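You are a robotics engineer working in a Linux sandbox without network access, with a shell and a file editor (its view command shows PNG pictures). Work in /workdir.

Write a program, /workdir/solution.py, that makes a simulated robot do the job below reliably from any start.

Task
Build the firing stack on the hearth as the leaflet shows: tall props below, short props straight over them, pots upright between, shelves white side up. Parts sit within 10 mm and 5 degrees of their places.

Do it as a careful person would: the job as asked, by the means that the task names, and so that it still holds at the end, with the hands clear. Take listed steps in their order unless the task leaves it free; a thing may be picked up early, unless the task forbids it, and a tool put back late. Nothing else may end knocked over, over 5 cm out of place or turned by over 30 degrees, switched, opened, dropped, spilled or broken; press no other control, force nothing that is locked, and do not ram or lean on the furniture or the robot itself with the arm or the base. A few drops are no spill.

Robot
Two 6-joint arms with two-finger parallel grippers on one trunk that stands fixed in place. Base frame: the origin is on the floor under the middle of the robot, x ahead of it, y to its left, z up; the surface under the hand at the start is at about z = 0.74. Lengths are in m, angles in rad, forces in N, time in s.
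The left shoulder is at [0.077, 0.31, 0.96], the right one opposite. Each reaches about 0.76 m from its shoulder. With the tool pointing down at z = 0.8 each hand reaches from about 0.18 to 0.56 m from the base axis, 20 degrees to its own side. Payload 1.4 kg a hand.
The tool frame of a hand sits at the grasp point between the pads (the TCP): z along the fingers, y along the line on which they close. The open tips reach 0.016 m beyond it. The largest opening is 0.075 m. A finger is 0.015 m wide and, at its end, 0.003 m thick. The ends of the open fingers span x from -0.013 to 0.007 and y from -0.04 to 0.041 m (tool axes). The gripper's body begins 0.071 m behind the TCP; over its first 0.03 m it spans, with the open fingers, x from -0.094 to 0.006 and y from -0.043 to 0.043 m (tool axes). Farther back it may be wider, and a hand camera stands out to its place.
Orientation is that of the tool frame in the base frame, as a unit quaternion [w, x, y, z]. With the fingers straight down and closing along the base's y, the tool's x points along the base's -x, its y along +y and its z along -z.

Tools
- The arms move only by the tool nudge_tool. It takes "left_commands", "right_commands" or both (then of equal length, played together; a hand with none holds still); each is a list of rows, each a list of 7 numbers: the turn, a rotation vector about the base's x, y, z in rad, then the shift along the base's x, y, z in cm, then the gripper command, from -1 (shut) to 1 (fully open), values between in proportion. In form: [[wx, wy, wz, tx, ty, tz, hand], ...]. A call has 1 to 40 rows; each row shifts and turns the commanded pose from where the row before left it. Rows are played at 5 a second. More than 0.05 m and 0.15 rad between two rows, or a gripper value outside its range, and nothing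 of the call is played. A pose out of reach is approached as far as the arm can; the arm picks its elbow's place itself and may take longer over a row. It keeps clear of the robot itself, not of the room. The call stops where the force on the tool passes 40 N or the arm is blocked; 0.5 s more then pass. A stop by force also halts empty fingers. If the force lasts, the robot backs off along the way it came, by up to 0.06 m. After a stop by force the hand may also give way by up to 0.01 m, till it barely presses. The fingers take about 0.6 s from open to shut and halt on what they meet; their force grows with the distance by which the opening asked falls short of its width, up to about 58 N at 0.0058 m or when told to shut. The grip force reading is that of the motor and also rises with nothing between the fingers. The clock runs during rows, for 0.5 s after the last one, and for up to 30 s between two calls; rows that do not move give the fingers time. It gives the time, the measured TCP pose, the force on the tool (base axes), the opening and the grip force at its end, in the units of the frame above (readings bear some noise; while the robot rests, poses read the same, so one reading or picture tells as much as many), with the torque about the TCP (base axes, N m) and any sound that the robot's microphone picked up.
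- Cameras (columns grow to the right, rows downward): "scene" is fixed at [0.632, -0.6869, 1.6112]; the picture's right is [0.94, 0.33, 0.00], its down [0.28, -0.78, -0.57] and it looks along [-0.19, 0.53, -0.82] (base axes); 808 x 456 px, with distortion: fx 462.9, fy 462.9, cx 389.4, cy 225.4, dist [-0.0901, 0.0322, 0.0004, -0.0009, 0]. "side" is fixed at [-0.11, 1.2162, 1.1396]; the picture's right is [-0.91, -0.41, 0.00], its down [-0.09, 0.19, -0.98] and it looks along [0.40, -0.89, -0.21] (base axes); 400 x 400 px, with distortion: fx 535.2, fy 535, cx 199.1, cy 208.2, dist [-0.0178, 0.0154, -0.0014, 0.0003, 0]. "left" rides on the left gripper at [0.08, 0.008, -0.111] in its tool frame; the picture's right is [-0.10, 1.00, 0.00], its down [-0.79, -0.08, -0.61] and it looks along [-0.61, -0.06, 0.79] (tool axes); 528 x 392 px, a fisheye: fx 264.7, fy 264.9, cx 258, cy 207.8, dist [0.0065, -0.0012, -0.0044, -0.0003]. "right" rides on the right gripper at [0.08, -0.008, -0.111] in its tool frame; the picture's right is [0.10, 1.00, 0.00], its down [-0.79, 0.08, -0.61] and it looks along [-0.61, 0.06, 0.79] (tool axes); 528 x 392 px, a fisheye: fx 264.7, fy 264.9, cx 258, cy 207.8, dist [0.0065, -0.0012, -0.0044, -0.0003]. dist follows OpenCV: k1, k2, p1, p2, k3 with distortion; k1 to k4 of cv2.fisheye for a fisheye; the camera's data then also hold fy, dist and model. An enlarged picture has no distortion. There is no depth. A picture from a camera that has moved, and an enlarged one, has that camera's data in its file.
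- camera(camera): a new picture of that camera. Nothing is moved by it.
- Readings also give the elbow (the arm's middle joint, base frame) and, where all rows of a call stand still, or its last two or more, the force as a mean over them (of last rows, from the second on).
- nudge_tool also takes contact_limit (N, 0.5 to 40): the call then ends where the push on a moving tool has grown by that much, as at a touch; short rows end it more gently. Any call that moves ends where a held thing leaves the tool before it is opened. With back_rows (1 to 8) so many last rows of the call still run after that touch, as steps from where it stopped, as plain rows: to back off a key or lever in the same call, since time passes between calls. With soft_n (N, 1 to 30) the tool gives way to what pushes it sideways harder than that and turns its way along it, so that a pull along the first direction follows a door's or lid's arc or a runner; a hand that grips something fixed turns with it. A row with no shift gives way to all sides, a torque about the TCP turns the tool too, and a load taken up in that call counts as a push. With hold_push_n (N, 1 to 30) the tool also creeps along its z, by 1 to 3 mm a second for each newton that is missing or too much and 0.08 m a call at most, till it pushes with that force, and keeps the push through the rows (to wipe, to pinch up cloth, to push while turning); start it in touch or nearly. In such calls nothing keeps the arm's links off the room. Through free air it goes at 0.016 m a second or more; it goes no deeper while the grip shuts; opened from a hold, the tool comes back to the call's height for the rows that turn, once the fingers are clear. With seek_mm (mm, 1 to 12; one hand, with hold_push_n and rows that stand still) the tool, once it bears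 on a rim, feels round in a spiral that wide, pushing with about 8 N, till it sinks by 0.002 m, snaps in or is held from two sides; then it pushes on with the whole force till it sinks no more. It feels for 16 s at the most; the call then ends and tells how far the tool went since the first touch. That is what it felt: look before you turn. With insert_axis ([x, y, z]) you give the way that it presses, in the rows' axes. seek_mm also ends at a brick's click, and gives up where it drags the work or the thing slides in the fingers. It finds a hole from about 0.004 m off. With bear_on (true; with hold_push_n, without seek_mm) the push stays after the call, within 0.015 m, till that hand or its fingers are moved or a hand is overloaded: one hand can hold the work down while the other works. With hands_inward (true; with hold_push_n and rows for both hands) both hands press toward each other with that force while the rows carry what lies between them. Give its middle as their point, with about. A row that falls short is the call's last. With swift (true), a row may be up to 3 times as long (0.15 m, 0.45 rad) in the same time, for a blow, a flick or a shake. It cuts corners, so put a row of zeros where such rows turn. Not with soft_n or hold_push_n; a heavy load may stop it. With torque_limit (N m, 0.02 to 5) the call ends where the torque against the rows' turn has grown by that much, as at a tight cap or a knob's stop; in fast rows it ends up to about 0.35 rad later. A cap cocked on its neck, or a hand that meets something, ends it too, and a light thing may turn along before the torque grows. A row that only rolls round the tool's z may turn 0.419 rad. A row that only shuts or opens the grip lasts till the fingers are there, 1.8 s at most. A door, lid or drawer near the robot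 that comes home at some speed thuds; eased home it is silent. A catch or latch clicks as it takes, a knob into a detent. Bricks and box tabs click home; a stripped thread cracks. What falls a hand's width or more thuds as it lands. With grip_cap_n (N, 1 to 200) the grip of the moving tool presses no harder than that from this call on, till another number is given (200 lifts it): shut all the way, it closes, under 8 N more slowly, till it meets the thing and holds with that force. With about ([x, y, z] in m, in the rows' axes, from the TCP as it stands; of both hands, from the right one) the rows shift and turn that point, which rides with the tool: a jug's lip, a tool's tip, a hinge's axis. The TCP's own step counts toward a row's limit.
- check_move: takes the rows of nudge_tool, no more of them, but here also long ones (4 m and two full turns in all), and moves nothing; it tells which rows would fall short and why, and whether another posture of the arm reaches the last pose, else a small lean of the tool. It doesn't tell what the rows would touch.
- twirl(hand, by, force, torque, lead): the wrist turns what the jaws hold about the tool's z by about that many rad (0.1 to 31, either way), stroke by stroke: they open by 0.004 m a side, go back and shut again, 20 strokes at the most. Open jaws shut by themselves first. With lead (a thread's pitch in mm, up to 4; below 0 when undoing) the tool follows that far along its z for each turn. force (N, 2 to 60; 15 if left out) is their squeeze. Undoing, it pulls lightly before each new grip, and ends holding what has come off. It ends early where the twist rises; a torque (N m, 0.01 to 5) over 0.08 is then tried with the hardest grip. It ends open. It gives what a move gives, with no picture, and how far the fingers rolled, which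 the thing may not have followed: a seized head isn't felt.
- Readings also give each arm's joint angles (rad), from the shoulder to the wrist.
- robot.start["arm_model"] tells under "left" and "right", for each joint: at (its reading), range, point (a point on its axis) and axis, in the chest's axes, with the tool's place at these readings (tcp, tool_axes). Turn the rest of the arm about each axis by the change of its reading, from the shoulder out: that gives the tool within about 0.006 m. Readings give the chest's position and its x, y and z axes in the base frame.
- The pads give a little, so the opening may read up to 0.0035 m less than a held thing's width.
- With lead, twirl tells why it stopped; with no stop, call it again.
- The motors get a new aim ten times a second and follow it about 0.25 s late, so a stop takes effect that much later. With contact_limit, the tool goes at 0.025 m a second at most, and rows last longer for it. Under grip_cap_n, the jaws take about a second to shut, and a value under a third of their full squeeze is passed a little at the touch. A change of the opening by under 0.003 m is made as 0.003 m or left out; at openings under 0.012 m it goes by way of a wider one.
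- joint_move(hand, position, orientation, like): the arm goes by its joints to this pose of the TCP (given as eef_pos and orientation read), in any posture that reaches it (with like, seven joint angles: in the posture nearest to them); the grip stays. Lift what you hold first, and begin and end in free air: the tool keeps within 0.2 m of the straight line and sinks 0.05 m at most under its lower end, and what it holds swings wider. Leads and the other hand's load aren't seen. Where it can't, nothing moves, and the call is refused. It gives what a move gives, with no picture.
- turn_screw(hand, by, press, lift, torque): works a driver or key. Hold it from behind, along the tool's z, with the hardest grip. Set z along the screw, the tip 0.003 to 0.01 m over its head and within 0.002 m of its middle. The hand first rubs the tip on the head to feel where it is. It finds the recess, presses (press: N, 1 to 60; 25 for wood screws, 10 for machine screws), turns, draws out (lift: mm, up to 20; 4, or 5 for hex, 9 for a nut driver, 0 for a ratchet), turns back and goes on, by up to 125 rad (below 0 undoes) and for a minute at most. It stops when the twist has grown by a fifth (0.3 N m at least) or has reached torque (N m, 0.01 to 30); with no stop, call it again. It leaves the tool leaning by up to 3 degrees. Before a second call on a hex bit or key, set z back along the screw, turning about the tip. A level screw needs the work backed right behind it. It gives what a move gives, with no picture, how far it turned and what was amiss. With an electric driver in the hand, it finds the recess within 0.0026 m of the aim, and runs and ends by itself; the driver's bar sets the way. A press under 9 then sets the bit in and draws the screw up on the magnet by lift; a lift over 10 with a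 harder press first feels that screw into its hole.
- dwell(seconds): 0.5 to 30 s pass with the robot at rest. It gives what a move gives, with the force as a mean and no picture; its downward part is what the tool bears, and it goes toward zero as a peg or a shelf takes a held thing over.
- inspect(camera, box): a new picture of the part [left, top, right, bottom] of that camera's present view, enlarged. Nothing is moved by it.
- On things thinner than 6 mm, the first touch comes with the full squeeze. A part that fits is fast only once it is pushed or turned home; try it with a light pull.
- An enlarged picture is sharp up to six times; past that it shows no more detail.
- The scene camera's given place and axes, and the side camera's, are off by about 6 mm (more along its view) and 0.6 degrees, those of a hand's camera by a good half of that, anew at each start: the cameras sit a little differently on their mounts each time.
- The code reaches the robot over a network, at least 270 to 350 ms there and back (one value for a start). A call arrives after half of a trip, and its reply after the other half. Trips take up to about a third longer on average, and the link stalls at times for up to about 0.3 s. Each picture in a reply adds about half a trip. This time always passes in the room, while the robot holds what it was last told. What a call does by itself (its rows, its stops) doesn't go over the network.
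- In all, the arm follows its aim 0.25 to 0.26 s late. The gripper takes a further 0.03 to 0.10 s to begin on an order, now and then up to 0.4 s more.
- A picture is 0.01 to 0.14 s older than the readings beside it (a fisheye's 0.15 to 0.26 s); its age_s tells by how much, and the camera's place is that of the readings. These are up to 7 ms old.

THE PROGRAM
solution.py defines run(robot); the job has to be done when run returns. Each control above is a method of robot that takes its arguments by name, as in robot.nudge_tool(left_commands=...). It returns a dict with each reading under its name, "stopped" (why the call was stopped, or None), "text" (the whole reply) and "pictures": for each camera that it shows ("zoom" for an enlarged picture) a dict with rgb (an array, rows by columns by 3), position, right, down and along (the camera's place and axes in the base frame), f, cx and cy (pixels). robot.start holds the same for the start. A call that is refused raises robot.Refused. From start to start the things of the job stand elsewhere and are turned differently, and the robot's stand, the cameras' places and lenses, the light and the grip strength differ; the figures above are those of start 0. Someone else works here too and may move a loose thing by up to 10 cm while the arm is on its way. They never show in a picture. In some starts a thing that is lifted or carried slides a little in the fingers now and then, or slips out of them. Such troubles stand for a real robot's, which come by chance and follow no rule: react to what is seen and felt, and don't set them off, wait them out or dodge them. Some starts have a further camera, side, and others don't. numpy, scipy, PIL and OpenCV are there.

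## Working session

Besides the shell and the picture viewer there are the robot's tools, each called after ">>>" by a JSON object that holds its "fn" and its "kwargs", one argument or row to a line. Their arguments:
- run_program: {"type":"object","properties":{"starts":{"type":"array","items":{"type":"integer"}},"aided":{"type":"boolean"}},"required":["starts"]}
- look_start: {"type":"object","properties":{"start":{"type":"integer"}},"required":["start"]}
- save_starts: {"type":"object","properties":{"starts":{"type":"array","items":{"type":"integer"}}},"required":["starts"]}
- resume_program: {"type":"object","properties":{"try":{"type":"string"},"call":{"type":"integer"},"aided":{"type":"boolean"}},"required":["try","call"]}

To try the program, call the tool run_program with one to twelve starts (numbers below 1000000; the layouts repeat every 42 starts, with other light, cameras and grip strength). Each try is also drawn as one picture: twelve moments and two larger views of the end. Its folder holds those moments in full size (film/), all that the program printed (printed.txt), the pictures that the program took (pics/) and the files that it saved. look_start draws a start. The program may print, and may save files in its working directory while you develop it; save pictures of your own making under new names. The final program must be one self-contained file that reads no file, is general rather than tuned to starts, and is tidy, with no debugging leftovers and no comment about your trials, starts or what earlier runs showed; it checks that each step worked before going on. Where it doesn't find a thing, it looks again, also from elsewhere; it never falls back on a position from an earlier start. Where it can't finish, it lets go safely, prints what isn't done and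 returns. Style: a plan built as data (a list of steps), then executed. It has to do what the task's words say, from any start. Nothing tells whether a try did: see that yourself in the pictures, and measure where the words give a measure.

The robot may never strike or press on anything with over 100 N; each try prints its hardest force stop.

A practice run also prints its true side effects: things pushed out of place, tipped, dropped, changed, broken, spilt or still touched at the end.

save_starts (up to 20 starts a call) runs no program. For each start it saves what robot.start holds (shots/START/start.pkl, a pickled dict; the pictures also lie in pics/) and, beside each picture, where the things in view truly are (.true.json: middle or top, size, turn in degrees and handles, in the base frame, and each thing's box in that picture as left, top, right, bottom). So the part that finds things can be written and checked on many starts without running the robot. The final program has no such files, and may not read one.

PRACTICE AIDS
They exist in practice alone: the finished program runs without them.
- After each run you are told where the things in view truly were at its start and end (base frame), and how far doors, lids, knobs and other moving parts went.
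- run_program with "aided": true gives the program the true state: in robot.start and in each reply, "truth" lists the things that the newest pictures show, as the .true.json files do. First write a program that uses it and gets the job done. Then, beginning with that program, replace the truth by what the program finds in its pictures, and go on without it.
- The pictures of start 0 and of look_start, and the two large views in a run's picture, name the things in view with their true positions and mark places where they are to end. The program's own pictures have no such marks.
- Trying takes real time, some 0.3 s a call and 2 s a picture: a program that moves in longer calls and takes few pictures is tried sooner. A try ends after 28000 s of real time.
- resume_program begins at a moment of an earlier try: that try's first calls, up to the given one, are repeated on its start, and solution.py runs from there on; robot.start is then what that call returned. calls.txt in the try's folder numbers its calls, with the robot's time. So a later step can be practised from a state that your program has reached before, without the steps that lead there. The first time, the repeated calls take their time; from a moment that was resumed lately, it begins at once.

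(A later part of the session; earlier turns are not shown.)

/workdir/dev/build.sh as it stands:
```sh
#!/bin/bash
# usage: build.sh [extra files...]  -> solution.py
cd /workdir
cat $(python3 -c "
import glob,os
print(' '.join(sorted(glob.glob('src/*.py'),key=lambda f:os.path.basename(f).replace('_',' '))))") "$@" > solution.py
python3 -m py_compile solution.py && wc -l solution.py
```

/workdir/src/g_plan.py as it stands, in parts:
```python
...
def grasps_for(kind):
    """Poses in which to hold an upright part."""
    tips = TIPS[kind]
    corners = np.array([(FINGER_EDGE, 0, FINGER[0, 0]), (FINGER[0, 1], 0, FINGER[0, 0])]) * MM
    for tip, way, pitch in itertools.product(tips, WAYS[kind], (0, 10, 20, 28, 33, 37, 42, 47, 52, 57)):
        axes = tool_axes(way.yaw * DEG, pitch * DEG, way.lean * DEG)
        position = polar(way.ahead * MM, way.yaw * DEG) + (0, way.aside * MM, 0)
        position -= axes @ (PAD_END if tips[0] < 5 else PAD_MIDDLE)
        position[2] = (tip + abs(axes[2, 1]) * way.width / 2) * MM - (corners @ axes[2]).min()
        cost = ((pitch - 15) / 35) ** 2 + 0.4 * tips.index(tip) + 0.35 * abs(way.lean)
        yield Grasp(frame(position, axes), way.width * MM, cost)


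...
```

>>> {"fn": "run_program", "kwargs": {
  "starts": [36,78,53],
  "aided": true
}}

```text
start 36: the program ran to its end; ended at 1028 s after 572 calls; force stops 0; side effects: none; picture: runs/018_start36/film.png
truly, at the start (base frame, m): tall kiln prop middle [0.475, 0.145, 0.777], turned -111.0 degrees; raw blue beaker middle [0.426, 0.051, 0.77], turned -39.0 degrees; tall kiln prop middle [0.464, 0.271, 0.777], turned -81.0 degrees; raw blue beaker middle [0.552, -0.425, 0.77], turned 132.0 degrees; tall kiln prop middle [0.465, 0.383, 0.777], turned -53.0 degrees; raw blue beaker middle [0.438, -0.46, 0.77], turned -27.0 degrees; kiln shelf middle [0.585, 0.283, 0.759], turned -87.0 degrees; short kiln prop middle [0.449, 0.194, 0.762], turned -112.0 degrees; raw pink bowl middle [0.636, 0.421, 0.756], turned -95.0 degrees; short kiln prop middle [0.431, -0.038, 0.762], turned -87.0 degrees; raw pink bowl middle [0.522, 0.466, 0.756], turned 113.0 degrees; short kiln prop middle [0.473, -0.112, 0.762], turned -95.0 degrees; raw pink bowl middle [0.626, -0.407, 0.756], turned -86.0 degrees; kiln shelf middle [0.63, -0.153, 0.759], turned -127.0 degrees; raw green vase middle [0.583, -0.314, 0.771], turned -100.0 degrees; cone pack middle [0.659, 0.161, 0.765], turned 33.0 degrees
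truly, at the end (base frame, m): tall kiln prop middle [0.562, 0.097, 0.817], turned -91.0 degrees; raw blue beaker middle [0.62, 0.098, 0.81], turned -18.0 degrees; tall kiln prop middle [0.562, 0.004, 0.817], turned -111.0 degrees; raw blue beaker middle [0.62, 0.004, 0.81], turned 163.0 degrees; tall kiln prop middle [0.644, 0.05, 0.817], turned -82.0 degrees; raw blue beaker middle [0.536, 0.052, 0.81], turned -6.0 degrees; kiln shelf middle [0.59, 0.049, 0.86], turned -96.0 degrees; short kiln prop middle [0.562, 0.097, 0.887], turned -112.0 degrees; raw pink bowl middle [0.617, 0.096, 0.881], turned -115.0 degrees; short kiln prop middle [0.646, 0.05, 0.887], turned -66.0 degrees; raw pink bowl middle [0.538, 0.049, 0.881], turned 112.0 degrees; short kiln prop middle [0.563, 0.002, 0.887], turned -95.0 degrees; raw pink bowl middle [0.619, 0.005, 0.881], turned -84.0 degrees; kiln shelf middle [0.589, 0.05, 0.915], turned -115.0 degrees; raw green vase middle [0.592, -0.002, 0.951], turned -71.0 degrees; cone pack middle [0.592, 0.103, 0.945], turned 0.0 degrees
END calls 572 pics 151 filled 16 cpu 81

start 78: the program ran to its end; ended at 1053 s after 587 calls; force stops 0; side effects: none; picture: runs/018_start78/film.png
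truly, at the start (base frame, m): tall kiln prop middle [0.475, 0.145, 0.777], turned -111.0 degrees; raw blue beaker middle [0.426, 0.051, 0.77], turned -39.0 degrees; tall kiln prop middle [0.464, 0.271, 0.777], turned -81.0 degrees; raw blue beaker middle [0.552, -0.425, 0.77], turned 132.0 degrees; tall kiln prop middle [0.465, 0.383, 0.777], turned -53.0 degrees; raw blue beaker middle [0.438, -0.46, 0.77], turned -27.0 degrees; kiln shelf middle [0.585, 0.283, 0.759], turned -87.0 degrees; short kiln prop middle [0.449, 0.194, 0.762], turned -112.0 degrees; raw pink bowl middle [0.636, 0.42, 0.756], turned -95.0 degrees; short kiln prop middle [0.431, -0.038, 0.762], turned -87.0 degrees; raw pink bowl middle [0.522, 0.465, 0.756], turned 113.0 degrees; short kiln prop middle [0.473, -0.112, 0.762], turned -95.0 degrees; raw pink bowl middle [0.625, -0.407, 0.756], turned -86.0 degrees; kiln shelf middle [0.63, -0.153, 0.759], turned -127.0 degrees; raw green vase middle [0.583, -0.314, 0.771], turned -100.0 degrees; cone pack middle [0.66, 0.161, 0.765], turned 33.0 degrees
truly, at the end (base frame, m): tall kiln prop middle [0.563, 0.096, 0.817], turned -91.0 degrees; raw blue beaker middle [0.621, 0.097, 0.81], turned -18.0 degrees; tall kiln prop middle [0.562, 0.003, 0.817], turned -111.0 degrees; raw blue beaker middle [0.617, 0.003, 0.81], turned 162.0 degrees; tall kiln prop middle [0.643, 0.05, 0.817], turned -82.0 degrees; raw blue beaker middle [0.536, 0.052, 0.81], turned -7.0 degrees; kiln shelf middle [0.59, 0.049, 0.86], turned -97.0 degrees; short kiln prop middle [0.563, 0.096, 0.887], turned -112.0 degrees; raw pink bowl middle [0.616, 0.096, 0.881], turned -115.0 degrees; short kiln prop middle [0.645, 0.05, 0.887], turned -67.0 degrees;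 raw pink bowl middle [0.537, 0.048, 0.881], turned 113.0 degrees; short kiln prop middle [0.561, 0.002, 0.887], turned -95.0 degrees; raw pink bowl middle [0.618, 0.004, 0.881], turned -85.0 degrees; kiln shelf middle [0.589, 0.051, 0.915], turned -116.0 degrees; raw green vase middle [0.588, -0.005, 0.951], turned -70.0 degrees; cone pack middle [0.594, 0.102, 0.945], turned 0.0 degrees
END calls 587 pics 154 filled 16 cpu 75

start 53: the program ran to its end; ended at 970 s after 533 calls; force stops 0; side effects: none; picture: runs/018_start53/film.png
truly, at the start (base frame, m): tall kiln prop middle [0.38, 0.153, 0.777], turned 54.0 degrees; raw blue beaker middle [0.392, -0.216, 0.77], turned -37.0 degrees; tall kiln prop middle [0.348, 0.267, 0.777], turned -142.0 degrees; raw blue beaker middle [0.347, 0.069, 0.77], turned 86.0 degrees; tall kiln prop middle [0.488, 0.411, 0.777], turned -77.0 degrees; raw blue beaker middle [0.346, -0.293, 0.77], turned -31.0 degrees; kiln shelf middle [0.546, 0.233, 0.759], turned -61.0 degrees; short kiln prop middle [0.379, 0.203, 0.762], turned -64.0 degrees; raw pink bowl middle [0.393, 0.436, 0.756], turned -128.0 degrees; short kiln prop middle [0.408, -0.038, 0.762], turned 20.0 degrees; raw pink bowl middle [0.63, 0.408, 0.756], turned -107.0 degrees; short kiln prop middle [0.352, -0.138, 0.762], turned -67.0 degrees; raw pink bowl middle [0.496, -0.406, 0.756], turned -140.0 degrees; kiln shelf middle [0.582, -0.146, 0.759], turned -92.0 degrees; raw green vase middle [0.487, -0.3, 0.771], turned -113.0 degrees; cone pack middle [0.535, 0.536, 0.765], turned 74.0 degrees
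truly, at the end (base frame, m): tall kiln prop middle [0.462, 0.096, 0.817], turned 85.0 degrees; raw blue beaker middle [0.517, 0.002, 0.81], turned -48.0 degrees; tall kiln prop middle [0.463, 0.004, 0.817], turned -162.0 degrees; raw blue beaker middle [0.516, 0.097, 0.81], turned 76.0 degrees; tall kiln prop middle [0.543, 0.05, 0.817], turned -117.0 degrees; raw blue beaker middle [0.435, 0.051, 0.81], turned 79.0 degrees; kiln shelf middle [0.49, 0.048, 0.86], turned -61.0 degrees; short kiln prop middle [0.463, 0.096, 0.887], turned -74.0 degrees; raw pink bowl middle [0.435, 0.049, 0.881], turned 124.0 degrees; short kiln prop middle [0.544, 0.049, 0.887], turned 7.0 degrees; raw pink bowl middle [0.519, 0.096, 0.881], turned -136.0 degrees; short kiln prop middle [0.462, 0.002, 0.887], turned -56.0 degrees; raw pink bowl middle [0.517, 0.004, 0.881], turned -99.0 degrees; kiln shelf middle [0.49, 0.051, 0.915], turned -92.0 degrees; raw green vase middle [0.489, -0.005, 0.951], turned -82.0 degrees; cone pack middle [0.49, 0.103, 0.945], turned 0.0 degrees
END calls 533 pics 145 filled 16 cpu 79
```

```bash
cd /workdir; python3 dev/sum.py 018 | grep -v "FOUND cpu [0-9]*$"; grep -n -A32 "TAKE cone pack" runs/018_start36/log.txt | head -45
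```

```text
== 018_start36
   TAKE cone pack left pitch 36/36 tilt 0/0 cost 11.7 -> bench [432.7 472.5 740. ]
     cone pack left load slid [0. 0. 0. 0. 0. 0.] err[-1.8 -5.1  1. ] tilt 0.3/7 yaw 30/24.0
     cone pack left load slid [0. 0. 0. 0. 0. 0.] err[-2.2 -5.1  0.9] tilt 0.5/7 yaw 30/23.0
     DONE cone pack off [ 6.6  3.4  0.  -0.  -0.  -6.6]
     DONE bowl off [ 3.2  2.6  0.  -0.   0.  -0. ]
     DONE bowl off [ 3.6 -1.7  0.   0.   0.  -0. ]
   END calls 572 pics 151 filled 16 cpu 81 worst 7.4
== 018_start53
   END calls 533 pics 145 filled 16 cpu 79 worst 2.7
== 018_start78
   TAKE cone pack left pitch 36/36 tilt 0/0 cost 11.5 -> bench [452.4 479.1 740. ]
     cone pack left load slid [0. 0. 0. 0. 0. 0.] err[-0.9 -6.7 -0.6] tilt 0.5/10 yaw 30/21.0
     cone pack left load slid [0. 0. 0. 0. 0. 0.] err[-2.  -7.3 -0.7] tilt 0.3/10 yaw 30/21.0
     DONE cone pack off [ 4.1  2.1  0.   0.  -0.  -7.1]
     DONE beaker off [4.1 0.  0.  0.  0.  0. ]
     DONE cone pack off [ 4.6 -1.6  0.   0.   0.  -0.1]
   END calls 587 pics 154 filled 16 cpu 75 worst 4.9
31:TAKE cone pack left pitch 36/36 tilt 0/0 cost 11.7 at [652.  163.2 740. ] cpu 36
32-   #25 t91 r follow n15 cmd [-252.5 -153.6   62.5] did [-239.9 -152.    63.5] at [ 244.5 -515.9 1006.6] lag [-3.3  3.  -0.9] F [ 1.2 -0.6  0.5] w75.0 g0.0 
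33-   #26 t97 l follow n27 cmd [ 436.6 -348.2 -177.5] did [ 433.2 -350.5 -177.6] at [660.3 172.9 831.7] lag [-1.2 -2.2  0.2] F [ 1.  -0.1  0.6] w75.0 g0.0 
34-   #27 t98 l open n2 cmd [0. 0. 0.] did [-0.7  1.4 -2.7] at [659.6 174.3 829. ] lag [ 0.7 -1.4  2.7] F [ 1.1 -0.1 -0.5] w33.1 g0.1 
35-   look11 l [412 309] corr [ 0.8  3.2  1.5  0.1 -0.1  0.1] 
36-   confirm cone pack [123 113] rel [ 69.2 110.3   0. ] err[ 0.2 -0.7  0. ] tilt 0.0/0 yaw 33/33.0
37-   #29 t100 l settle n2 cmd [-1.3 -5.2 -0. ] did [-1.1 -5.4 -0.8] at [659.5 171.7 829.4] lag [ 0.4 -1.3  3.5] F [1.  0.3 1.1] w33.1 g0.2 
38-   #30 t102 l lower n5 cmd [ -0.5  -1.1 -12. ] did [-0.8 -2.1 -8.4] at [658.7 169.6 821. ] lag [ 0.7 -0.4 -0.1] F [0.6 0.1 0.5] w33.1 g0.0 
39-   #31 t104 l lower n5 cmd [  0.1   1.  -12. ] did [ -0.7  -0.2 -10.5] at [658.1 169.4 810.5] lag [ 1.5  0.8 -1.6] F [0.9 0.2 0.1] w33.1 g0.0 
40-   #32 t106 l lower n5 cmd [  0.7   1.2 -12. ] did [ 0.4  0.2 -9.6] at [658.5 169.6 800.8] lag [ 1.8  1.7 -4. ] F [-6.   1.1  0.4] w33.1 g0.1 
41-   #33 t108 l lower n5 cmd [  0.2   0.9 -12.1] did [  0.6   1.6 -11.1] at [659.2 171.2 789.7] lag [ 1.4  1.1 -4.9] F [-1.2  0.1  1.6] w33.1 g0.0 
42-   #34 t109 l lower n5 cmd [ -0.4  -0.6 -12.1] did [ -0.   -0.2 -12.7] at [659.1 170.9 777. ] lag [ 1.2  0.7 -4.3] F [-0.8  1.1  0.8] w33.1 g0.0 
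43-   #35 t111 l lower n4 cmd [-0.3 -0.4 -7.6] did [ 0.3 -0.7 -7.5] at [659.4 170.2 769.5] lag [ 0.6  1.  -4.4] F [0.1 0.  1.4] w33.1 g0.1 
44-   #36 t112 l lower n3 cmd [-0.5  0.3 -3.8] did [-0.3  0.2 -3.8] at [659.1 170.5 765.8] lag [ 0.4  1.  -4.5] F [-4.6  0.6  0.9] w33.1 g0.2 
45-   #37 t114 l lower n2 cmd [-0.2  0.1 -2. ] did [ 1.7 -0.4 -0.7] at [660.8 170.1 765. ] lag [-1.5  1.5 -5.7] F [0.3 0.  0.2] w33.1 g0.0 
46-   #38 t115 l lower n2 cmd [-2.   0.5 -2. ] did [-1.8  0.3 -2.5] at [659.1 170.4 762.5] lag [-1.7  1.6 -5.2] F [-2.7  0.1  0.6] w33.1 g0.1 
47-   look12 l [302 227] corr [ 0.1  0.3  1.7 -0.1 -0.4  0.1] 
48-   #40 t117 l settle n2 cmd [-0.7 -0.1 -1.7] did [ 0.3 -0.1  0.6] at [659.7 170.6 764.5] lag [-2.6  1.6 -7.4] F [-2.9  0.7 -0.5] w33.1 g0.0 
49-   #41 t118 l settle n2 cmd [-0.9 -0.  -2.2] did [-0.2  0.  -0.5] at [659.5 170.6 764.1] lag [-3.3  1.5 -9.1] F [-0.1  1.   2.6] w33.1 g0.2 
50-   #42 t119 l settle n2 cmd [-0.8 -0.1 -1.8] did [ 1.  -0.2  1.3] at [660.6 170.4 765.3] lag [ -5.    1.6 -12.1] F [ 3.9 -0.2  2.4] w33.1 g0.1 
51-   #43 t121 l settle n2 cmd [-1.6  0.1 -2.8] did [-1.5 -0.6 -1.6] at [659.1 169.8 763.7] lag [ -5.2   2.3 -13.2] F [0.5 0.6 3.8] w33.1 g0.1 
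52-   #44 t122 l settle n2 cmd [-0.4  0.6 -1.5] did [ 0.4 -0.1  0.7] at [659.5 169.7 764.4] lag [ -5.9   3.  -15.4] F [-0.5  0.2  3. ] w33.1 g0.1 
53-   #45 t123 l settle n2 cmd [-0.8  0.7 -2. ] did [ 0.2  1.2 -0.3] at [659.7 170.9 764.1] lag [ -6.8   2.4 -17.1] F [-2.5 -0.2  3.1] w33.1 g0.2 
54-   #46 t126 l shut n4 cmd [0. 0. 0.] did [-0.6  0.5 -0.9] at [659.1 171.4 763.2] lag [ -8.7   2.5 -19.5] F [-0.5  0.6  3.3] w21.7 g12.8 
55-PUT [432.7 472.5 740. ]
56-   #47 t132 l follow n30 cmd [-210.1  306.7   49.9] did [-217.4  309.    34.5] at [441.7 480.4 797.7] lag [-1.  -0.  -4.5] F [-0.1  0.4  0.4] w19.8 g11.1 
57-   look13 l [402 305] corr [-0.8 -1.1  1.6 -0.1  0.3  0. ] 
58-   load slid [0. 0. 0. 0. 0. 0.] err[-1.8 -5.1  1. ] tilt 0.3/7 yaw 30/24.0
59-   #50 t136 l glide n5 cmd [ -0.3   1.1 -24. ] did [ -0.3   0.3 -24.9] at [440.5 479.7 774.1] lag [0.2 0.7 1.1] F [ 0.9 -0.6  0.5] w19.8 g11.2 
60-   look14 l [322 264] corr [-0.  -0.5  1.1  0.  -0.1 -0. ] 
61-   load slid [0. 0. 0. 0. 0. 0.] err[-2.2 -5.1  0.9] tilt 0.5/7 yaw 30/23.0
62-   #53 t139 l lower n4 cmd [-0.1  1.2 -8.4] did [-1.7 -1.3 -8.9] at [438.9 478.  766. ] lag [2.  3.1 1.7] F [-1.  -1.   0.5] w19.8 g10.6 
63-   #54 t141 l lower n3 cmd [ 1.8  2.6 -3.9] did [ 5.   3.3 -0.5] at [443.9 481.3 765.5] lag [-1.2  2.2 -1.8] F [-1.3 -0.3  1.3] w19.6 g10.3 
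--
598:TAKE cone pack left pitch 42/42 tilt 0/0 cost 1.7 at [439.6 476.6 740. ] cpu 76
599-   #504 t906 r follow n30 cmd [-365.4 -529.6   25.8] did [-352.8 -514.3   29.3] at [ 240.6 -513.9 1004.3] lag [1.7 1.7 0.5] F [ 0.7  0.4 -0.1] w67.9 g0.0 
600-   #505 t909 l follow n13 cmd [ 205.3  -52.9 -153.1] did [ 204.6  -57.4 -148.1] at [433.  473.3 863.1] lag [ 0.4  0.8 -3.6] F [0.2 0.9 0.8] w58.0 g0.0 
601-   #506 t912 l open n2 cmd [0. 0. 0.] did [-0.3 -1.2 -2. ] at [432.7 472.1 861.1] lag [0.3 1.2 2. ] F [0.  0.4 0.2] w34.0 g0.1 
602-   look103 l [144 121] corr [ 0.  -0.1 -0.2  0.   0.  -0.1] 
603-   confirm cone pack [144 121] rel [-143.2  424.     0. ] err[-0.2 -1.   0. ] tilt 0.0/0 yaw 22/22.0
604-   #508 t915 l glide n8 cmd [  0.5   2.5 -46.3] did [  1.6   1.1 -45.2] at [434.2 473.1 815.9] lag [-0.2  2.2  0.7] F [-0.1  0.6  1.1] w34.0 g0.0 
605-   look104 l [138  87] corr [ 0.2 -0.5  0.3  0.1 -0.  -0.2] 
606-   confirm cone pack [138  87] rel [-143.1  424.2    0. ] err[-0.1 -0.8  0. ] tilt 0.0/0 yaw 22/22.0
607-   #510 t916 l settle n2 cmd [-0.7  1.   0. ] did [ 0.1  0.7 -0.5] at [434.5 473.7 815.5] lag [-1.   2.5  1.2] F [ 0.3 -0.2  1.2] w34.0 g0.1 
608-   #511 t918 l lower n5 cmd [ -1.1   0.6 -12. ] did [ -0.6   1.5 -13.2] at [433.9 475.2 802.3] lag [-1.4  1.5  2.5] F [ 0.  -0.3  0.6] w34.0 g0.1 
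```

```bash
cd /workdir; sed -i 's/0.35 \* abs(way.lean)/0.6 * abs(way.lean)/' src/g_plan.py; sed -i 's/drop=0,/drop=0.25,/' dev/dbg.py; dev/build.sh dev/dbg.py; cd dev; python3 t17.py 36; rm -f ../runs/00*/log.pkl ../runs/01[0-4]*/log.pkl; df -h /workdir | tail -1
```

```text
1993 solution.py
36 12s EARLY cone packL p36/36 g4/5 c15
/dev/vda        252G  4.1G   78G   6% /
```

>>> {"fn": "run_program", "kwargs": {
  "starts": [19,20,21,22,23,24],
  "aided": true
}}

```text
start 19: the program ran to its end; ended at 2682 s after 565 calls; force stops 0; side effects: none; picture: runs/019_start19/film.png
truly, at the start (base frame, m): tall kiln prop middle [0.382, 0.133, 0.777], turned -83.0 degrees; raw blue beaker middle [0.363, 0.039, 0.77], turned -72.0 degrees; tall kiln prop middle [0.424, 0.227, 0.777], turned -70.0 degrees; raw blue beaker middle [0.384, -0.223, 0.77], turned 0.0 degrees; tall kiln prop middle [0.358, 0.288, 0.777], turned -72.0 degrees; raw blue beaker middle [0.719, -0.248, 0.77], turned 155.0 degrees; kiln shelf middle [0.567, 0.248, 0.759], turned -65.0 degrees; short kiln prop middle [0.338, 0.184, 0.762], turned -56.0 degrees; raw pink bowl middle [0.513, 0.5, 0.756], turned -49.0 degrees; short kiln prop middle [0.434, -0.066, 0.762], turned -94.0 degrees; raw pink bowl middle [0.532, 0.414, 0.756], turned -164.0 degrees; short kiln prop middle [0.417, -0.141, 0.762], turned 68.0 degrees; raw pink bowl middle [0.63, 0.052, 0.756], turned 160.0 degrees; kiln shelf middle [0.546, -0.203, 0.759], turned -102.0 degrees; raw green vase middle [0.47, -0.44, 0.771], turned -16.0 degrees; cone pack middle [0.367, 0.418, 0.765], turned 90.0 degrees
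truly, at the end (base frame, m): tall kiln prop middle [0.544, 0.049, 0.817], turned -72.0 degrees; raw blue beaker middle [0.754, -0.009, 0.02], turned -87.0 degrees; tall kiln prop middle [0.462, 0.003, 0.817], turned -100.0 degrees; raw blue beaker middle [0.516, 0.004, 0.81], turned 0.0 degrees; tall kiln prop middle [0.462, 0.097, 0.817], turned -82.0 degrees; raw blue beaker middle [0.516, 0.098, 0.81], turned 146.0 degrees; kiln shelf middle [0.567, 0.248, 0.759], turned -65.0 degrees; short kiln prop middle [0.338, 0.184, 0.762], turned -56.0 degrees; raw pink bowl middle [0.513, 0.5, 0.756], turned -49.0 degrees; short kiln prop middle [0.434, -0.066, 0.762], turned -94.0 degrees; raw pink bowl middle [0.532, 0.414, 0.756], turned -164.0 degrees; short kiln prop middle [0.417, -0.141, 0.762], turned 68.0 degrees; raw pink bowl middle [0.341, -0.074, 0.756], turned 110.0 degrees; kiln shelf middle [0.546, -0.203, 0.759], turned -102.0 degrees; raw green vase middle [0.47, -0.44, 0.771], turned -16.0 degrees; cone pack middle [0.367, 0.418, 0.765], turned 90.0 degrees
END calls 565 pics 215 filled 5 cpu 2080

start 20: the program ran to its end; ended at 943 s after 305 calls; force stops 0; side effects: none; picture: runs/019_start20/film.png
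truly, at the start (base frame, m): tall kiln prop middle [0.381, 0.118, 0.777], turned -96.0 degrees; raw blue beaker middle [0.369, -0.231, 0.77], turned -86.0 degrees; tall kiln prop middle [0.329, 0.158, 0.777], turned -57.0 degrees; raw blue beaker middle [0.475, -0.292, 0.77], turned 128.0 degrees; tall kiln prop middle [0.408, 0.316, 0.777], turned 168.0 degrees; raw blue beaker middle [0.755, -0.206, 0.77], turned 3.0 degrees; kiln shelf middle [0.544, 0.239, 0.759], turned -71.0 degrees; short kiln prop middle [0.328, 0.212, 0.762], turned -73.0 degrees; raw pink bowl middle [0.576, 0.53, 0.756], turned 86.0 degrees; short kiln prop middle [0.357, -0.051, 0.762], turned 79.0 degrees; raw pink bowl middle [0.396, 0.455, 0.756], turned 40.0 degrees; short kiln prop middle [0.379, -0.129, 0.762], turned -96.0 degrees; raw pink bowl middle [0.629, -0.404, 0.756], turned 112.0 degrees; kiln shelf middle [0.505, -0.139, 0.759], turned -96.0 degrees; raw green vase middle [0.399, -0.374, 0.771], turned 86.0 degrees; cone pack middle [0.574, 0.393, 0.765], turned -30.0 degrees
truly, at the end (base frame, m): tall kiln prop middle [0.544, 0.051, 0.817], turned -96.0 degrees; raw blue beaker middle [0.518, 0.097, 0.81], turned -36.0 degrees; tall kiln prop middle [0.462, 0.002, 0.817], turned -37.0 degrees; raw blue beaker middle [0.517, 0.004, 0.81], turned 152.0 degrees; tall kiln prop middle [0.463, 0.096, 0.817], turned 138.0 degrees; raw blue beaker middle [0.758, -0.226, 0.76], turned 50.0 degrees; kiln shelf middle [0.544, 0.239, 0.759], turned -71.0 degrees; short kiln prop middle [0.328, 0.212, 0.762], turned -73.0 degrees; raw pink bowl middle [0.576, 0.53, 0.756], turned 86.0 degrees; short kiln prop middle [0.357, -0.051, 0.762], turned 79.0 degrees; raw pink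 bowl middle [0.396, 0.455, 0.756], turned 40.0 degrees; short kiln prop middle [0.379, -0.129, 0.762], turned -96.0 degrees; raw pink bowl middle [0.629, -0.404, 0.756], turned 112.0 degrees; kiln shelf middle [0.505, -0.139, 0.759], turned -96.0 degrees; raw green vase middle [0.399, -0.374, 0.771], turned 86.0 degrees; cone pack middle [0.574, 0.393, 0.765], turned -30.0 degrees
END calls 305 pics 107 filled 5 cpu 407

start 21: the program ran to its end; ended at 1092 s after 583 calls; force stops 0; side effects: none; picture: runs/019_start21/film.png
truly, at the start (base frame, m): tall kiln prop middle [0.35, 0.094, 0.777], turned 95.0 degrees; raw blue beaker middle [0.644, -0.227, 0.77], turned -151.0 degrees; tall kiln prop middle [0.323, 0.2, 0.777], turned -101.0 degrees; raw blue beaker middle [0.543, -0.438, 0.77], turned 36.0 degrees; tall kiln prop middle [0.393, 0.28, 0.777], turned 108.0 degrees; raw blue beaker middle [0.353, -0.254, 0.77], turned 112.0 degrees; kiln shelf middle [0.562, 0.23, 0.759], turned -76.0 degrees; short kiln prop middle [0.427, 0.219, 0.762], turned 24.0 degrees; raw pink bowl middle [0.492, 0.458, 0.756], turned 17.0 degrees; short kiln prop middle [0.33, -0.01, 0.762], turned -86.0 degrees; raw pink bowl middle [0.665, 0.385, 0.756], turned -116.0 degrees; short kiln prop middle [0.384, -0.046, 0.762], turned 92.0 degrees; raw pink bowl middle [0.745, -0.269, 0.756], turned -101.0 degrees; kiln shelf middle [0.499, -0.219, 0.759], turned -91.0 degrees; raw green vase middle [0.397, -0.367, 0.771], turned 53.0 degrees; cone pack middle [0.34, 0.372, 0.765], turned -40.0 degrees
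truly, at the end (base frame, m): tall kiln prop middle [0.544, 0.05, 0.817], turned 95.0 degrees; raw blue beaker middle [0.517, 0.003, 0.81], turned -141.0 degrees; tall kiln prop middle [0.462, 0.096, 0.817], turned -91.0 degrees; raw blue beaker middle [0.434, 0.049, 0.81], turned 136.0 degrees; tall kiln prop middle [0.462, 0.003, 0.817], turned -161.0 degrees; raw blue beaker middle [0.518, 0.097, 0.81], turned 166.0 degrees; kiln shelf middle [0.488, 0.05, 0.86], turned -85.0 degrees; short kiln prop middle [0.461, 0.095, 0.887], turned 4.0 degrees; raw pink bowl middle [0.435, 0.049, 0.881], turned -91.0 degrees; short kiln prop middle [0.544, 0.051, 0.887], turned -64.0 degrees; raw pink bowl middle [0.517, 0.095, 0.881], turned -146.0 degrees; short kiln prop middle [0.463, 0.002, 0.887], turned 93.0 degrees; raw pink bowl middle [0.519, 0.003, 0.881], turned -100.0 degrees; kiln shelf middle [0.488, 0.049, 0.915], turned -72.0 degrees; raw green vase middle [0.49, -0.003, 0.951], turned 103.0 degrees; cone pack middle [0.491, 0.104, 0.945], turned 0.0 degrees
END calls 583 pics 159 filled 16 cpu 100

start 22: the program ran to its end; ended at 1333 s after 729 calls; force stops 0; side effects: none; picture: runs/019_start22/film.png
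truly, at the start (base frame, m): tall kiln prop middle [0.325, 0.152, 0.777], turned -106.0 degrees; raw blue beaker middle [0.356, -0.192, 0.77], turned 61.0 degrees; tall kiln prop middle [0.403, 0.158, 0.777], turned -88.0 degrees; raw blue beaker middle [0.568, -0.051, 0.77], turned -13.0 degrees; tall kiln prop middle [0.364, 0.283, 0.777], turned -125.0 degrees; raw blue beaker middle [0.329, -0.281, 0.77], turned 17.0 degrees; kiln shelf middle [0.514, 0.311, 0.759], turned -100.0 degrees; short kiln prop middle [0.373, 0.221, 0.762], turned 10.0 degrees; raw pink bowl middle [0.372, 0.409, 0.756], turned 79.0 degrees; short kiln prop middle [0.352, 0.01, 0.762], turned -24.0 degrees; raw pink bowl middle [0.7, 0.378, 0.756], turned 25.0 degrees; short kiln prop middle [0.375, -0.123, 0.762], turned -96.0 degrees; raw pink bowl middle [0.549, -0.42, 0.756], turned 37.0 degrees; kiln shelf middle [0.505, -0.175, 0.759], turned -90.0 degrees; raw green vase middle [0.647, -0.241, 0.771], turned 12.0 degrees; cone pack middle [0.319, 0.222, 0.765], turned -16.0 degrees
truly, at the end (base frame, m): tall kiln prop middle [0.462, 0.003, 0.817], turned -86.0 degrees; raw blue beaker middle [0.517, 0.098, 0.81], turned 119.0 degrees; tall kiln prop middle [0.544, 0.049, 0.817], turned -78.0 degrees; raw blue beaker middle [0.435, 0.051, 0.81], turned 163.0 degrees; tall kiln prop middle [0.463, 0.096, 0.817], turned -165.0 degrees; raw blue beaker middle [0.518, 0.004, 0.81], turned -14.0 degrees; kiln shelf middle [0.491, 0.051, 0.915], turned -63.0 degrees; short kiln prop middle [0.463, 0.096, 0.887], turned -20.0 degrees; raw pink bowl middle [0.433, 0.049, 0.881], turned -31.0 degrees; short kiln prop middle [0.463, 0.002, 0.887], turned -15.0 degrees; raw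 pink bowl middle [0.517, 0.095, 0.881], turned 5.0 degrees; short kiln prop middle [0.545, 0.051, 0.887], turned -65.0 degrees; raw pink bowl middle [0.518, 0.004, 0.881], turned 57.0 degrees; kiln shelf middle [0.489, 0.049, 0.86], turned -80.0 degrees; raw green vase middle [0.489, -0.004, 0.951], turned 12.0 degrees; cone pack middle [0.491, 0.104, 0.945], turned -1.0 degrees
END calls 729 pics 197 filled 16 cpu 158

start 23: the program ran to its end; ended at 1360 s after 670 calls; force stops 0; side effects: none; picture: runs/019_start23/film.png
truly, at the start (base frame, m): tall kiln prop middle [0.273, -0.005, 0.777], turned -140.0 degrees; raw blue beaker middle [0.441, -0.487, 0.77], turned -51.0 degrees; tall kiln prop middle [0.31, 0.069, 0.777], turned -83.0 degrees; raw blue beaker middle [0.342, -0.396, 0.77], turned 49.0 degrees; tall kiln prop middle [0.335, 0.21, 0.777], turned -54.0 degrees; raw blue beaker middle [0.435, -0.413, 0.77], turned -106.0 degrees; kiln shelf middle [0.483, 0.113, 0.759], turned -80.0 degrees; short kiln prop middle [0.222, 0.027, 0.762], turned -100.0 degrees; raw pink bowl middle [0.512, 0.367, 0.756], turned 47.0 degrees; short kiln prop middle [0.308, -0.144, 0.762], turned -145.0 degrees; raw pink bowl middle [0.287, 0.302, 0.756], turned 89.0 degrees; short kiln prop middle [0.258, -0.155, 0.762], turned 99.0 degrees; raw pink bowl middle [0.341, -0.538, 0.756], turned -65.0 degrees; kiln shelf middle [0.462, -0.225, 0.759], turned -99.0 degrees; raw green vase middle [0.248, -0.278, 0.771], turned -5.0 degrees; cone pack middle [0.495, 0.294, 0.765], turned -97.0 degrees
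truly, at the end (base frame, m): tall kiln prop middle [0.363, -0.003, 0.817], turned -160.0 degrees; raw blue beaker middle [0.417, -0.096, 0.81], turned 10.0 degrees; tall kiln prop middle [0.443, -0.05, 0.817], turned -74.0 degrees; raw blue beaker middle [0.334, -0.051, 0.81], turned 149.0 degrees; tall kiln prop middle [0.362, -0.097, 0.817], turned -86.0 degrees; raw blue beaker middle [0.415, -0.003, 0.81], turned -86.0 degrees; kiln shelf middle [0.39, -0.052, 0.915], turned -100.0 degrees; short kiln prop middle [0.363, -0.099, 0.887], turned -120.0 degrees; raw pink bowl middle [0.415, -0.003, 0.881], turned -33.0 degrees; short kiln prop middle [0.362, -0.004, 0.887], turned 85.0 degrees; raw pink bowl middle [0.335, -0.051, 0.881], turned -42.0 degrees; short kiln prop middle [0.444, -0.051, 0.887], turned 29.0 degrees; raw pink bowl middle [0.418, -0.096, 0.881], turned 5.0 degrees; kiln shelf middle [0.389, -0.049, 0.86], turned -68.0 degrees; raw green vase middle [0.391, -0.105, 0.951], turned -55.0 degrees; cone pack middle [0.389, 0.003, 0.945], turned 0.0 degrees
END calls 670 pics 188 filled 16 cpu 163

start 24: the program ran to its end; ended at 1685 s after 695 calls; force stops 0; side effects: none; picture: runs/019_start24/film.png
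truly, at the start (base frame, m): tall kiln prop middle [0.386, 0.175, 0.777], turned 113.0 degrees; raw blue beaker middle [0.302, -0.232, 0.77], turned 37.0 degrees; tall kiln prop middle [0.289, 0.137, 0.777], turned 16.0 degrees; raw blue beaker middle [0.403, -0.42, 0.77], turned 64.0 degrees; tall kiln prop middle [0.385, 0.261, 0.777], turned -158.0 degrees; raw blue beaker middle [0.285, -0.331, 0.77], turned 134.0 degrees; kiln shelf middle [0.535, 0.236, 0.759], turned -87.0 degrees; short kiln prop middle [0.321, 0.248, 0.762], turned -127.0 degrees; raw pink bowl middle [0.261, 0.439, 0.756], turned 0.0 degrees; short kiln prop middle [0.284, -0.058, 0.762], turned -102.0 degrees; raw pink bowl middle [0.365, 0.386, 0.756], turned 36.0 degrees; short kiln prop middle [0.323, -0.111, 0.762], turned 9.0 degrees; raw pink bowl middle [0.55, -0.354, 0.756], turned 59.0 degrees; kiln shelf middle [0.45, -0.199, 0.759], turned -86.0 degrees; raw green vase middle [0.355, -0.342, 0.771], turned -88.0 degrees; cone pack middle [0.618, 0.419, 0.765], turned 6.0 degrees
truly, at the end (base frame, m): tall kiln prop middle [0.494, 0.05, 0.817], turned 143.0 degrees; raw blue beaker middle [0.469, 0.097, 0.81], turned 87.0 degrees; tall kiln prop middle [0.413, 0.097, 0.817], turned 35.0 degrees; raw blue beaker middle [0.468, 0.002, 0.81], turned 114.0 degrees; tall kiln prop middle [0.413, 0.002, 0.817], turned 172.0 degrees; raw blue beaker middle [0.386, 0.05, 0.81], turned -86.0 degrees; kiln shelf middle [0.439, 0.049, 0.86], turned -107.0 degrees; short kiln prop middle [0.411, 0.098, 0.887], turned 138.0 degrees; raw pink bowl middle [0.386, 0.049, 0.881], turned -141.0 degrees; short kiln prop middle [0.493, 0.051, 0.887], turned -76.0 degrees; raw pink bowl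 middle [0.467, 0.094, 0.881], turned -14.0 degrees; short kiln prop middle [0.416, 0.006, 0.887], turned -4.0 degrees; raw pink bowl middle [0.468, 0.004, 0.881], turned 80.0 degrees; kiln shelf middle [0.44, 0.05, 0.915], turned -66.0 degrees; raw green vase middle [0.439, -0.005, 0.951], turned -48.0 degrees; cone pack middle [0.44, 0.104, 0.945], turned 0.0 degrees
END calls 695 pics 203 filled 16 cpu 540
```

```bash
cd /workdir; python3 dev/sum.py 019 | grep -v "FOUND cpu [0-9]*$" | cut -c1-220 | head -150
```

```text
== 019_start19
   TAKE bowl left pitch 37/37 tilt 0/0 cost 2.0 -> bench [323.3 -69.1 740. ]
     DONE bowl off [ 3.1 -4.5  0.  -0.   0.   0. ]
  > FORCED DROP row 5
  > set a tall prop at 120 degrees, 0 mm over the hearth: the tall prop is not in the left hand
  > SEARCH ['tall prop'] cpu 40
  > FOUND cpu 52 ('tall prop', [407.0, 229.0, 777.0], 'err[-0.2 -0.3  0.5] tilt 0.0/0', '')
  > FORCED DROP row 9
  > set a beaker at 60 degrees, 0 mm over the hearth: the beaker is not in the left hand
  > SEARCH ['beaker'] cpu 60
  > SEARCH ['beaker'] cpu 578
  > SEARCH ['beaker'] cpu 1043
  > SEARCH ['beaker'] cpu 1546
  > set a beaker at 180 degrees, 0 mm over the hearth: no further beaker was found
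  > Not done:
   END calls 565 pics 215 filled 5 cpu 2080 worst 5.5
== 019_start20
  > FORGET beaker [ 350.5 -239.5  770. ] err[ -8.5 -55.4   0. ] tilt 0.0/0
  > set a beaker at 60 degrees, 0 mm over the hearth: a beaker is not where it was
  > SEARCH ['beaker'] cpu 39
  > FOUND cpu 52 ('beaker', [360.0, -184.0, 770.0], 'err[1.3 0.5 0. ] tilt 0.0/0', '')
  > set a beaker at 180 degrees, 0 mm over the hearth: the beaker is not in the right hand
  > SEARCH ['beaker'] cpu 58
  > FOUND cpu 71 ('beaker', [736.0, -234.0, 762.0], 'err[-2.3  1.5  1.6] tilt 86.9/87', '')
  > FORGET beaker [ 735.8 -233.6  761.6] err[-2.3  1.5  1.6] tilt 86.9/87
  > set a beaker at 180 degrees, 0 mm over the hearth: no way was found to grasp the beaker
  > SEARCH ['beaker'] cpu 72
  > FOUND cpu 93 ('beaker', [735.0, -235.0, 759.0], 'err[-3.2  0.1 -0.6] tilt 91.2/87', '')
  > FORGET beaker [ 734.9 -235.1  759.4] err[-3.2  0.1 -0.6] tilt 91.2/87
  > set a beaker at 180 degrees, 0 mm over the hearth: no way was found to grasp the beaker
  > SEARCH ['beaker'] cpu 94
  > FOUND cpu 115 ('beaker', [729.0, -236.0, 764.0], 'err[-8.8 -0.6  4. ] tilt 96.8/87', '')
  > FORGET beaker [ 729.2 -235.8  764. ] err[-8.8 -0.6  4. ] tilt 96.8/87
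  > set a beaker at 180 degrees, 0 mm over the hearth: no way was found to grasp the beaker
  > SEARCH ['beaker'] cpu 116
  > FOUND cpu 162 ('beaker', [734.0, -235.0, 760.0], 'err[-4.2  0.3 -0.1] tilt 88.5/87', '')
  > FORGET beaker [ 733.8 -234.8  759.9] err[-4.2  0.3 -0.1] tilt 88.5/87
  > set a beaker at 180 degrees, 0 mm over the hearth: no way was found to grasp the beaker
  > SEARCH ['beaker'] cpu 163
  > FOUND cpu 212 ('beaker', [735.0, -235.0, 759.0], 'err[-2.6 -0.1 -0.8] tilt 90.3/87', '')
  > FORGET beaker [ 735.4 -235.3  759.2] err[-2.6 -0.1 -0.8] tilt 90.3/87
  > set a beaker at 180 degrees, 0 mm over the hearth: no way was found to grasp the beaker
  > SEARCH ['beaker'] cpu 213
  > FOUND cpu 224 ('beaker', [736.0, -237.0, 762.0], 'err[-2.4 -1.8  1.6] tilt 91.0/87', '')
  > FORGET beaker [ 735.6 -237.   761.6] err[-2.4 -1.8  1.6] tilt 91.0/87
  > set a beaker at 180 degrees, 0 mm over the hearth: no way was found to grasp the beaker
  > SEARCH ['beaker'] cpu 225
  > FOUND cpu 236 ('beaker', [729.0, -233.0, 763.0], 'err[-9.4  2.5  2.9] tilt 93.0/87', '')
  > FORGET beaker [ 728.6 -232.7  762.9] err[-9.4  2.5  2.9] tilt 93.0/87
  > set a beaker at 180 degrees, 0 mm over the hearth: no way was found to grasp the beaker
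  > SEARCH ['beaker'] cpu 237
  > FOUND cpu 283 ('beaker', [735.0, -235.0, 760.0], 'err[-3.3  0.1 -0.3] tilt 88.3/87', '')
  > FORGET beaker [ 734.7 -235.1  759.7] err[-3.3  0.1 -0.3] tilt 88.3/87
  > set a beaker at 180 degrees, 0 mm over the hearth: no way was found to grasp the beaker
  > SEARCH ['beaker'] cpu 284
  > FOUND cpu 328 ('beaker', [734.0, -235.0, 760.0], 'err[-3.7 -0.2  0. ] tilt 89.5/87', '')
  > FORGET beaker [ 734.3 -235.3  760. ] err[-3.7 -0.2  0. ] tilt 89.5/87
  > set a beaker at 180 degrees, 0 mm over the hearth: no way was found to grasp the beaker
  > SEARCH ['beaker'] cpu 329
  > FOUND cpu 361 ('beaker', [730.0, -238.0, 764.0], 'err[-7.9 -2.9  3.7] tilt 102.4/87', '')
  > FORGET beaker [ 730.1 -238.1  763.7] err[-7.9 -2.9  3.7] tilt 102.4/87
  > set a beaker at 180 degrees, 0 mm over the hearth: no way was found to grasp the beaker
  > SEARCH ['beaker'] cpu 361
  > FOUND cpu 406 ('beaker', [736.0, -235.0, 758.0], 'err[-2.1  0.1 -2. ] tilt 91.7/87', '')
  > FORGET beaker [ 736. -235.  758.] err[-2.1  0.1 -2. ] tilt 91.7/87
  > set a beaker at 180 degrees, 0 mm over the hearth: no way was found to grasp the beaker
  > Not done:
   END calls 305 pics 107 filled 5 cpu 407 worst 1.2
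== 019_start21
  > FORCED DROP row 8
  > set a tall prop at 120 degrees, 0 mm over the hearth: the tall prop is not in the left hand
  > SEARCH ['tall prop'] cpu 38
  > FOUND cpu 52 ('tall prop', [466.0, 296.0, 753.0], 'err[-0.2 -0.4 -0.4] tilt 89.5/90', '')
   TAKE tall prop left pitch 44/-45 tilt 89/0 cost 1.0 at [500.8 309.5 752.2] cpu 53
     tall prop left load slid [-0.4  0.7 -0.2  0.1  0.5  0. ] err[ 1.8 -0.2 -0.7] tilt 1.6/178
     tall prop left load slid [ 0.1  0.  -0.   0.1 -0.1  0. ] err[ 0.9 -0.2 -1. ] tilt 0.2/180
     tall prop left load slid [ 1.1 -1.1  0.2 -0.1  0.1 -0. ] err[ 0.7 -0.   0. ] tilt 0.1/180
     tall prop left load slid [-0.1  0.1  0.1  0.1  0.1 -0. ] err[ 0.9 -0.   0.6] tilt 0.3/180
   END calls 583 pics 159 filled 16 cpu 100 worst 2.9
== 019_start22
   TAKE beaker right pitch 33/33 tilt 0/0 cost 2.6 -> bench [ 419.1 -401.7  740. ]
  > FORCED DROP row 7
  > bring forward what the stack would hem in: the beaker is not in the right hand
  > SEARCH ['beaker'] cpu 32
  > FOUND cpu 47 ('beaker', [619.0, -86.0, 759.0], 'err[ 0.4  0.1 -0.5] tilt 87.3/87', '')
   TAKE beaker right pitch 38/39 tilt 87/87 cost 6.3 at [590.6 -77.5 758.1] cpu 49
  > FORCED DROP row 11
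  > set a tall prop at 0 degrees, 0 mm over the hearth: the beaker is not in the right hand
  > SEARCH ['beaker'] cpu 50
  > FOUND cpu 63 ('beaker', [684.0, -194.0, 759.0], 'err[-0.9 -0.1 -0.6] tilt 83.3/87', '')
   TAKE vase right pitch 33/33 tilt 0/0 cost 1.4 -> bench [ 419.1 -341.7  740. ]
   TAKE beaker right pitch 40/38 tilt 86/87 cost 6.8 at [ 654.1 -194.7  757.4] cpu 67
     DONE beaker off [-2.8 -3.1  0.8  1.2  1.4 -0.9]
   TAKE beaker right pitch -33/58 tilt 89/0 cost 0.4 at [ 305.  -413.6  760.4] cpu 69
  > FORCED DROP row 17
  > set a shelf in the middle, 75 mm over the hearth: the shelf is not in the left hand
  > SEARCH ['shelf'] cpu 89
  > FORGET beaker [505.7  95.9 810. ] err[ 9.6 14.6  0. ] tilt 0.0/0
  > FOUND cpu 114 ('beaker', [497.0, 81.0, 810.0], 'err[ 0.5 -0.1  0. ] tilt 0.0/0', '')
  > FOUND cpu 123 ('shelf', [642.0, 231.0, 745.0], 'err[-1.  -0.7  0. ] tilt 0.0/180', '')
     shelf left load slid [-0.1 -0.3 -0.4 -0.3  0.1 -0. ] err[-0.3  0.3 -0.4] tilt 0.7/179
     shelf left load slid [ 0.  -0.2 -0.2 -0.2 -0.1  0. ] err[ 0.5  0.7 -0.4] tilt 0.2/180
   END calls 729 pics 197 filled 16 cpu 158 worst 4.2
== 019_start23
  > FORGET tall prop [ 301.9 -119.8  777.5] err[  31.4 -109.8    0.5] tilt 0.0/0
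   TAKE short prop right pitch 28/28 tilt 0/0 cost 1.8 -> bench [237.6 125.1 740. ]
  > FORCED DROP row 8
  > bring forward what the stack would hem in: the short prop is not in the right hand
  > SEARCH ['short prop'] cpu 32
  > FOUND cpu 45 ('short prop', [224.0, -228.0, 756.0], 'err[-0.1  0.6  2.7] tilt 92.3/90', '')
   TAKE short prop left pitch 34/32 tilt 92/90 cost 4.8 at [ 208.6 -244.2  756.6] cpu 48
  > FORCED DROP row 5
  > set a tall prop at 0 degrees, 0 mm over the hearth: the short prop is not in the left hand
  > SEARCH ['short prop'] cpu 49
  > FOUND cpu 61 ('short prop', [225.0, -230.0, 754.0], 'err[0.3 1.2 0.5] tilt 88.2/90', '')
   TAKE short prop left pitch 34/32 tilt 88/90 cost 5.2 at [ 240.5 -213.6  752.8] cpu 63
  > FORGET short prop [388.8 365.6 752.4] err[1.2 4.5 0.5] tilt 90.0/90
  > set a tall prop at 0 degrees, 0 mm over the hearth: a short prop is not where it was
  > SEARCH ['short prop'] cpu 65
  > FOUND cpu 78 ('short prop', [388.0, 360.0, 751.0], 'err[ 0.8 -1.3 -1.3] tilt 90.3/90', '')
   TAKE short prop left pitch 45/-45 tilt 90/0 cost 0.6 at [410.9 359.8 750.9] cpu 80
  > FORCED DROP row 9
  > set a tall prop at 240 degrees, 0 mm over the hearth: the tall prop is not in the left hand
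  > SEARCH ['tall prop'] cpu 88
  > FOUND cpu 102 ('tall prop', [349.0, 182.0, 777.0], 'err[ 0.6 -0.8  0.5] tilt 0.0/0', '')
  > FORGET beaker [ 437.1 -489.3  770. ] err[-49.5  47.7  -0. ] tilt 0.0/0
  > set a beaker at 300 degrees, 0 mm over the hearth: a beaker is not where it was
  > SEARCH ['beaker'] cpu 109
  > FOUND cpu 124 ('beaker', [485.0, -534.0, 770.0], 'err[-1.5  3.3 -0. ] tilt 0.0/0', '')
   END calls 670 pics 188 filled 16 cpu 163 worst 2.0
== 019_start24
  > SEARCH ['beaker', 'bowl'] cpu 34
  > FOUND cpu 107 ('beaker', [299.0, -339.0, 770.0], 'err[ 2.2  1.9 -0. ] tilt 0.0/0', '')
  > FOUND cpu 412 ('bowl', [273.0, 429.0, 756.0], 'err[ 0.9 -0.   0. ] tilt 0.0/0', '')
  > FORCED DROP row 17
  > set a short prop at 0 degrees, 85 mm over the hearth: the short prop is not in the left hand
  > SEARCH ['short prop'] cpu 434
  > FOUND cpu 446 ('short prop', [480.0, 4.0, 887.0], 'err[ 0.1 -0.6  0.5] tilt 0.0/0', '')
  > FORCED DROP row 12
  > set a short prop at 120 degrees, 85 mm over the hearth: the short prop is not in the left hand
  > SEARCH ['short prop'] cpu 449
  > FOUND cpu 463 ('short prop', [398.0, 155.0, 763.0], 'err[-0.4 -0.5  0.5] tilt 0.0/0', '')
  > FORCED DROP row 11
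  > set a short prop at 120 degrees, 85 mm over the hearth: the short prop is not in the left hand
  > SEARCH ['short prop'] cpu 464
  > FOUND cpu 498 ('short prop', [378.0, 182.0, 754.0], 'err[ 0.5 -1.   1.1] tilt 84.4/90', '')
   TAKE short prop left pitch 46/-38 tilt 84/0 cost 0.5 at [387.7 161.8 752. ] cpu 499
  > FORGET short prop [ 334.9 -120.   762.5] err[ -9.6 -65.    0.5] tilt 0.0/0
  > set a short prop at 240 degrees, 85 mm over the hearth: a short prop is not where it was
  > SEARCH ['short prop'] cpu 504
```

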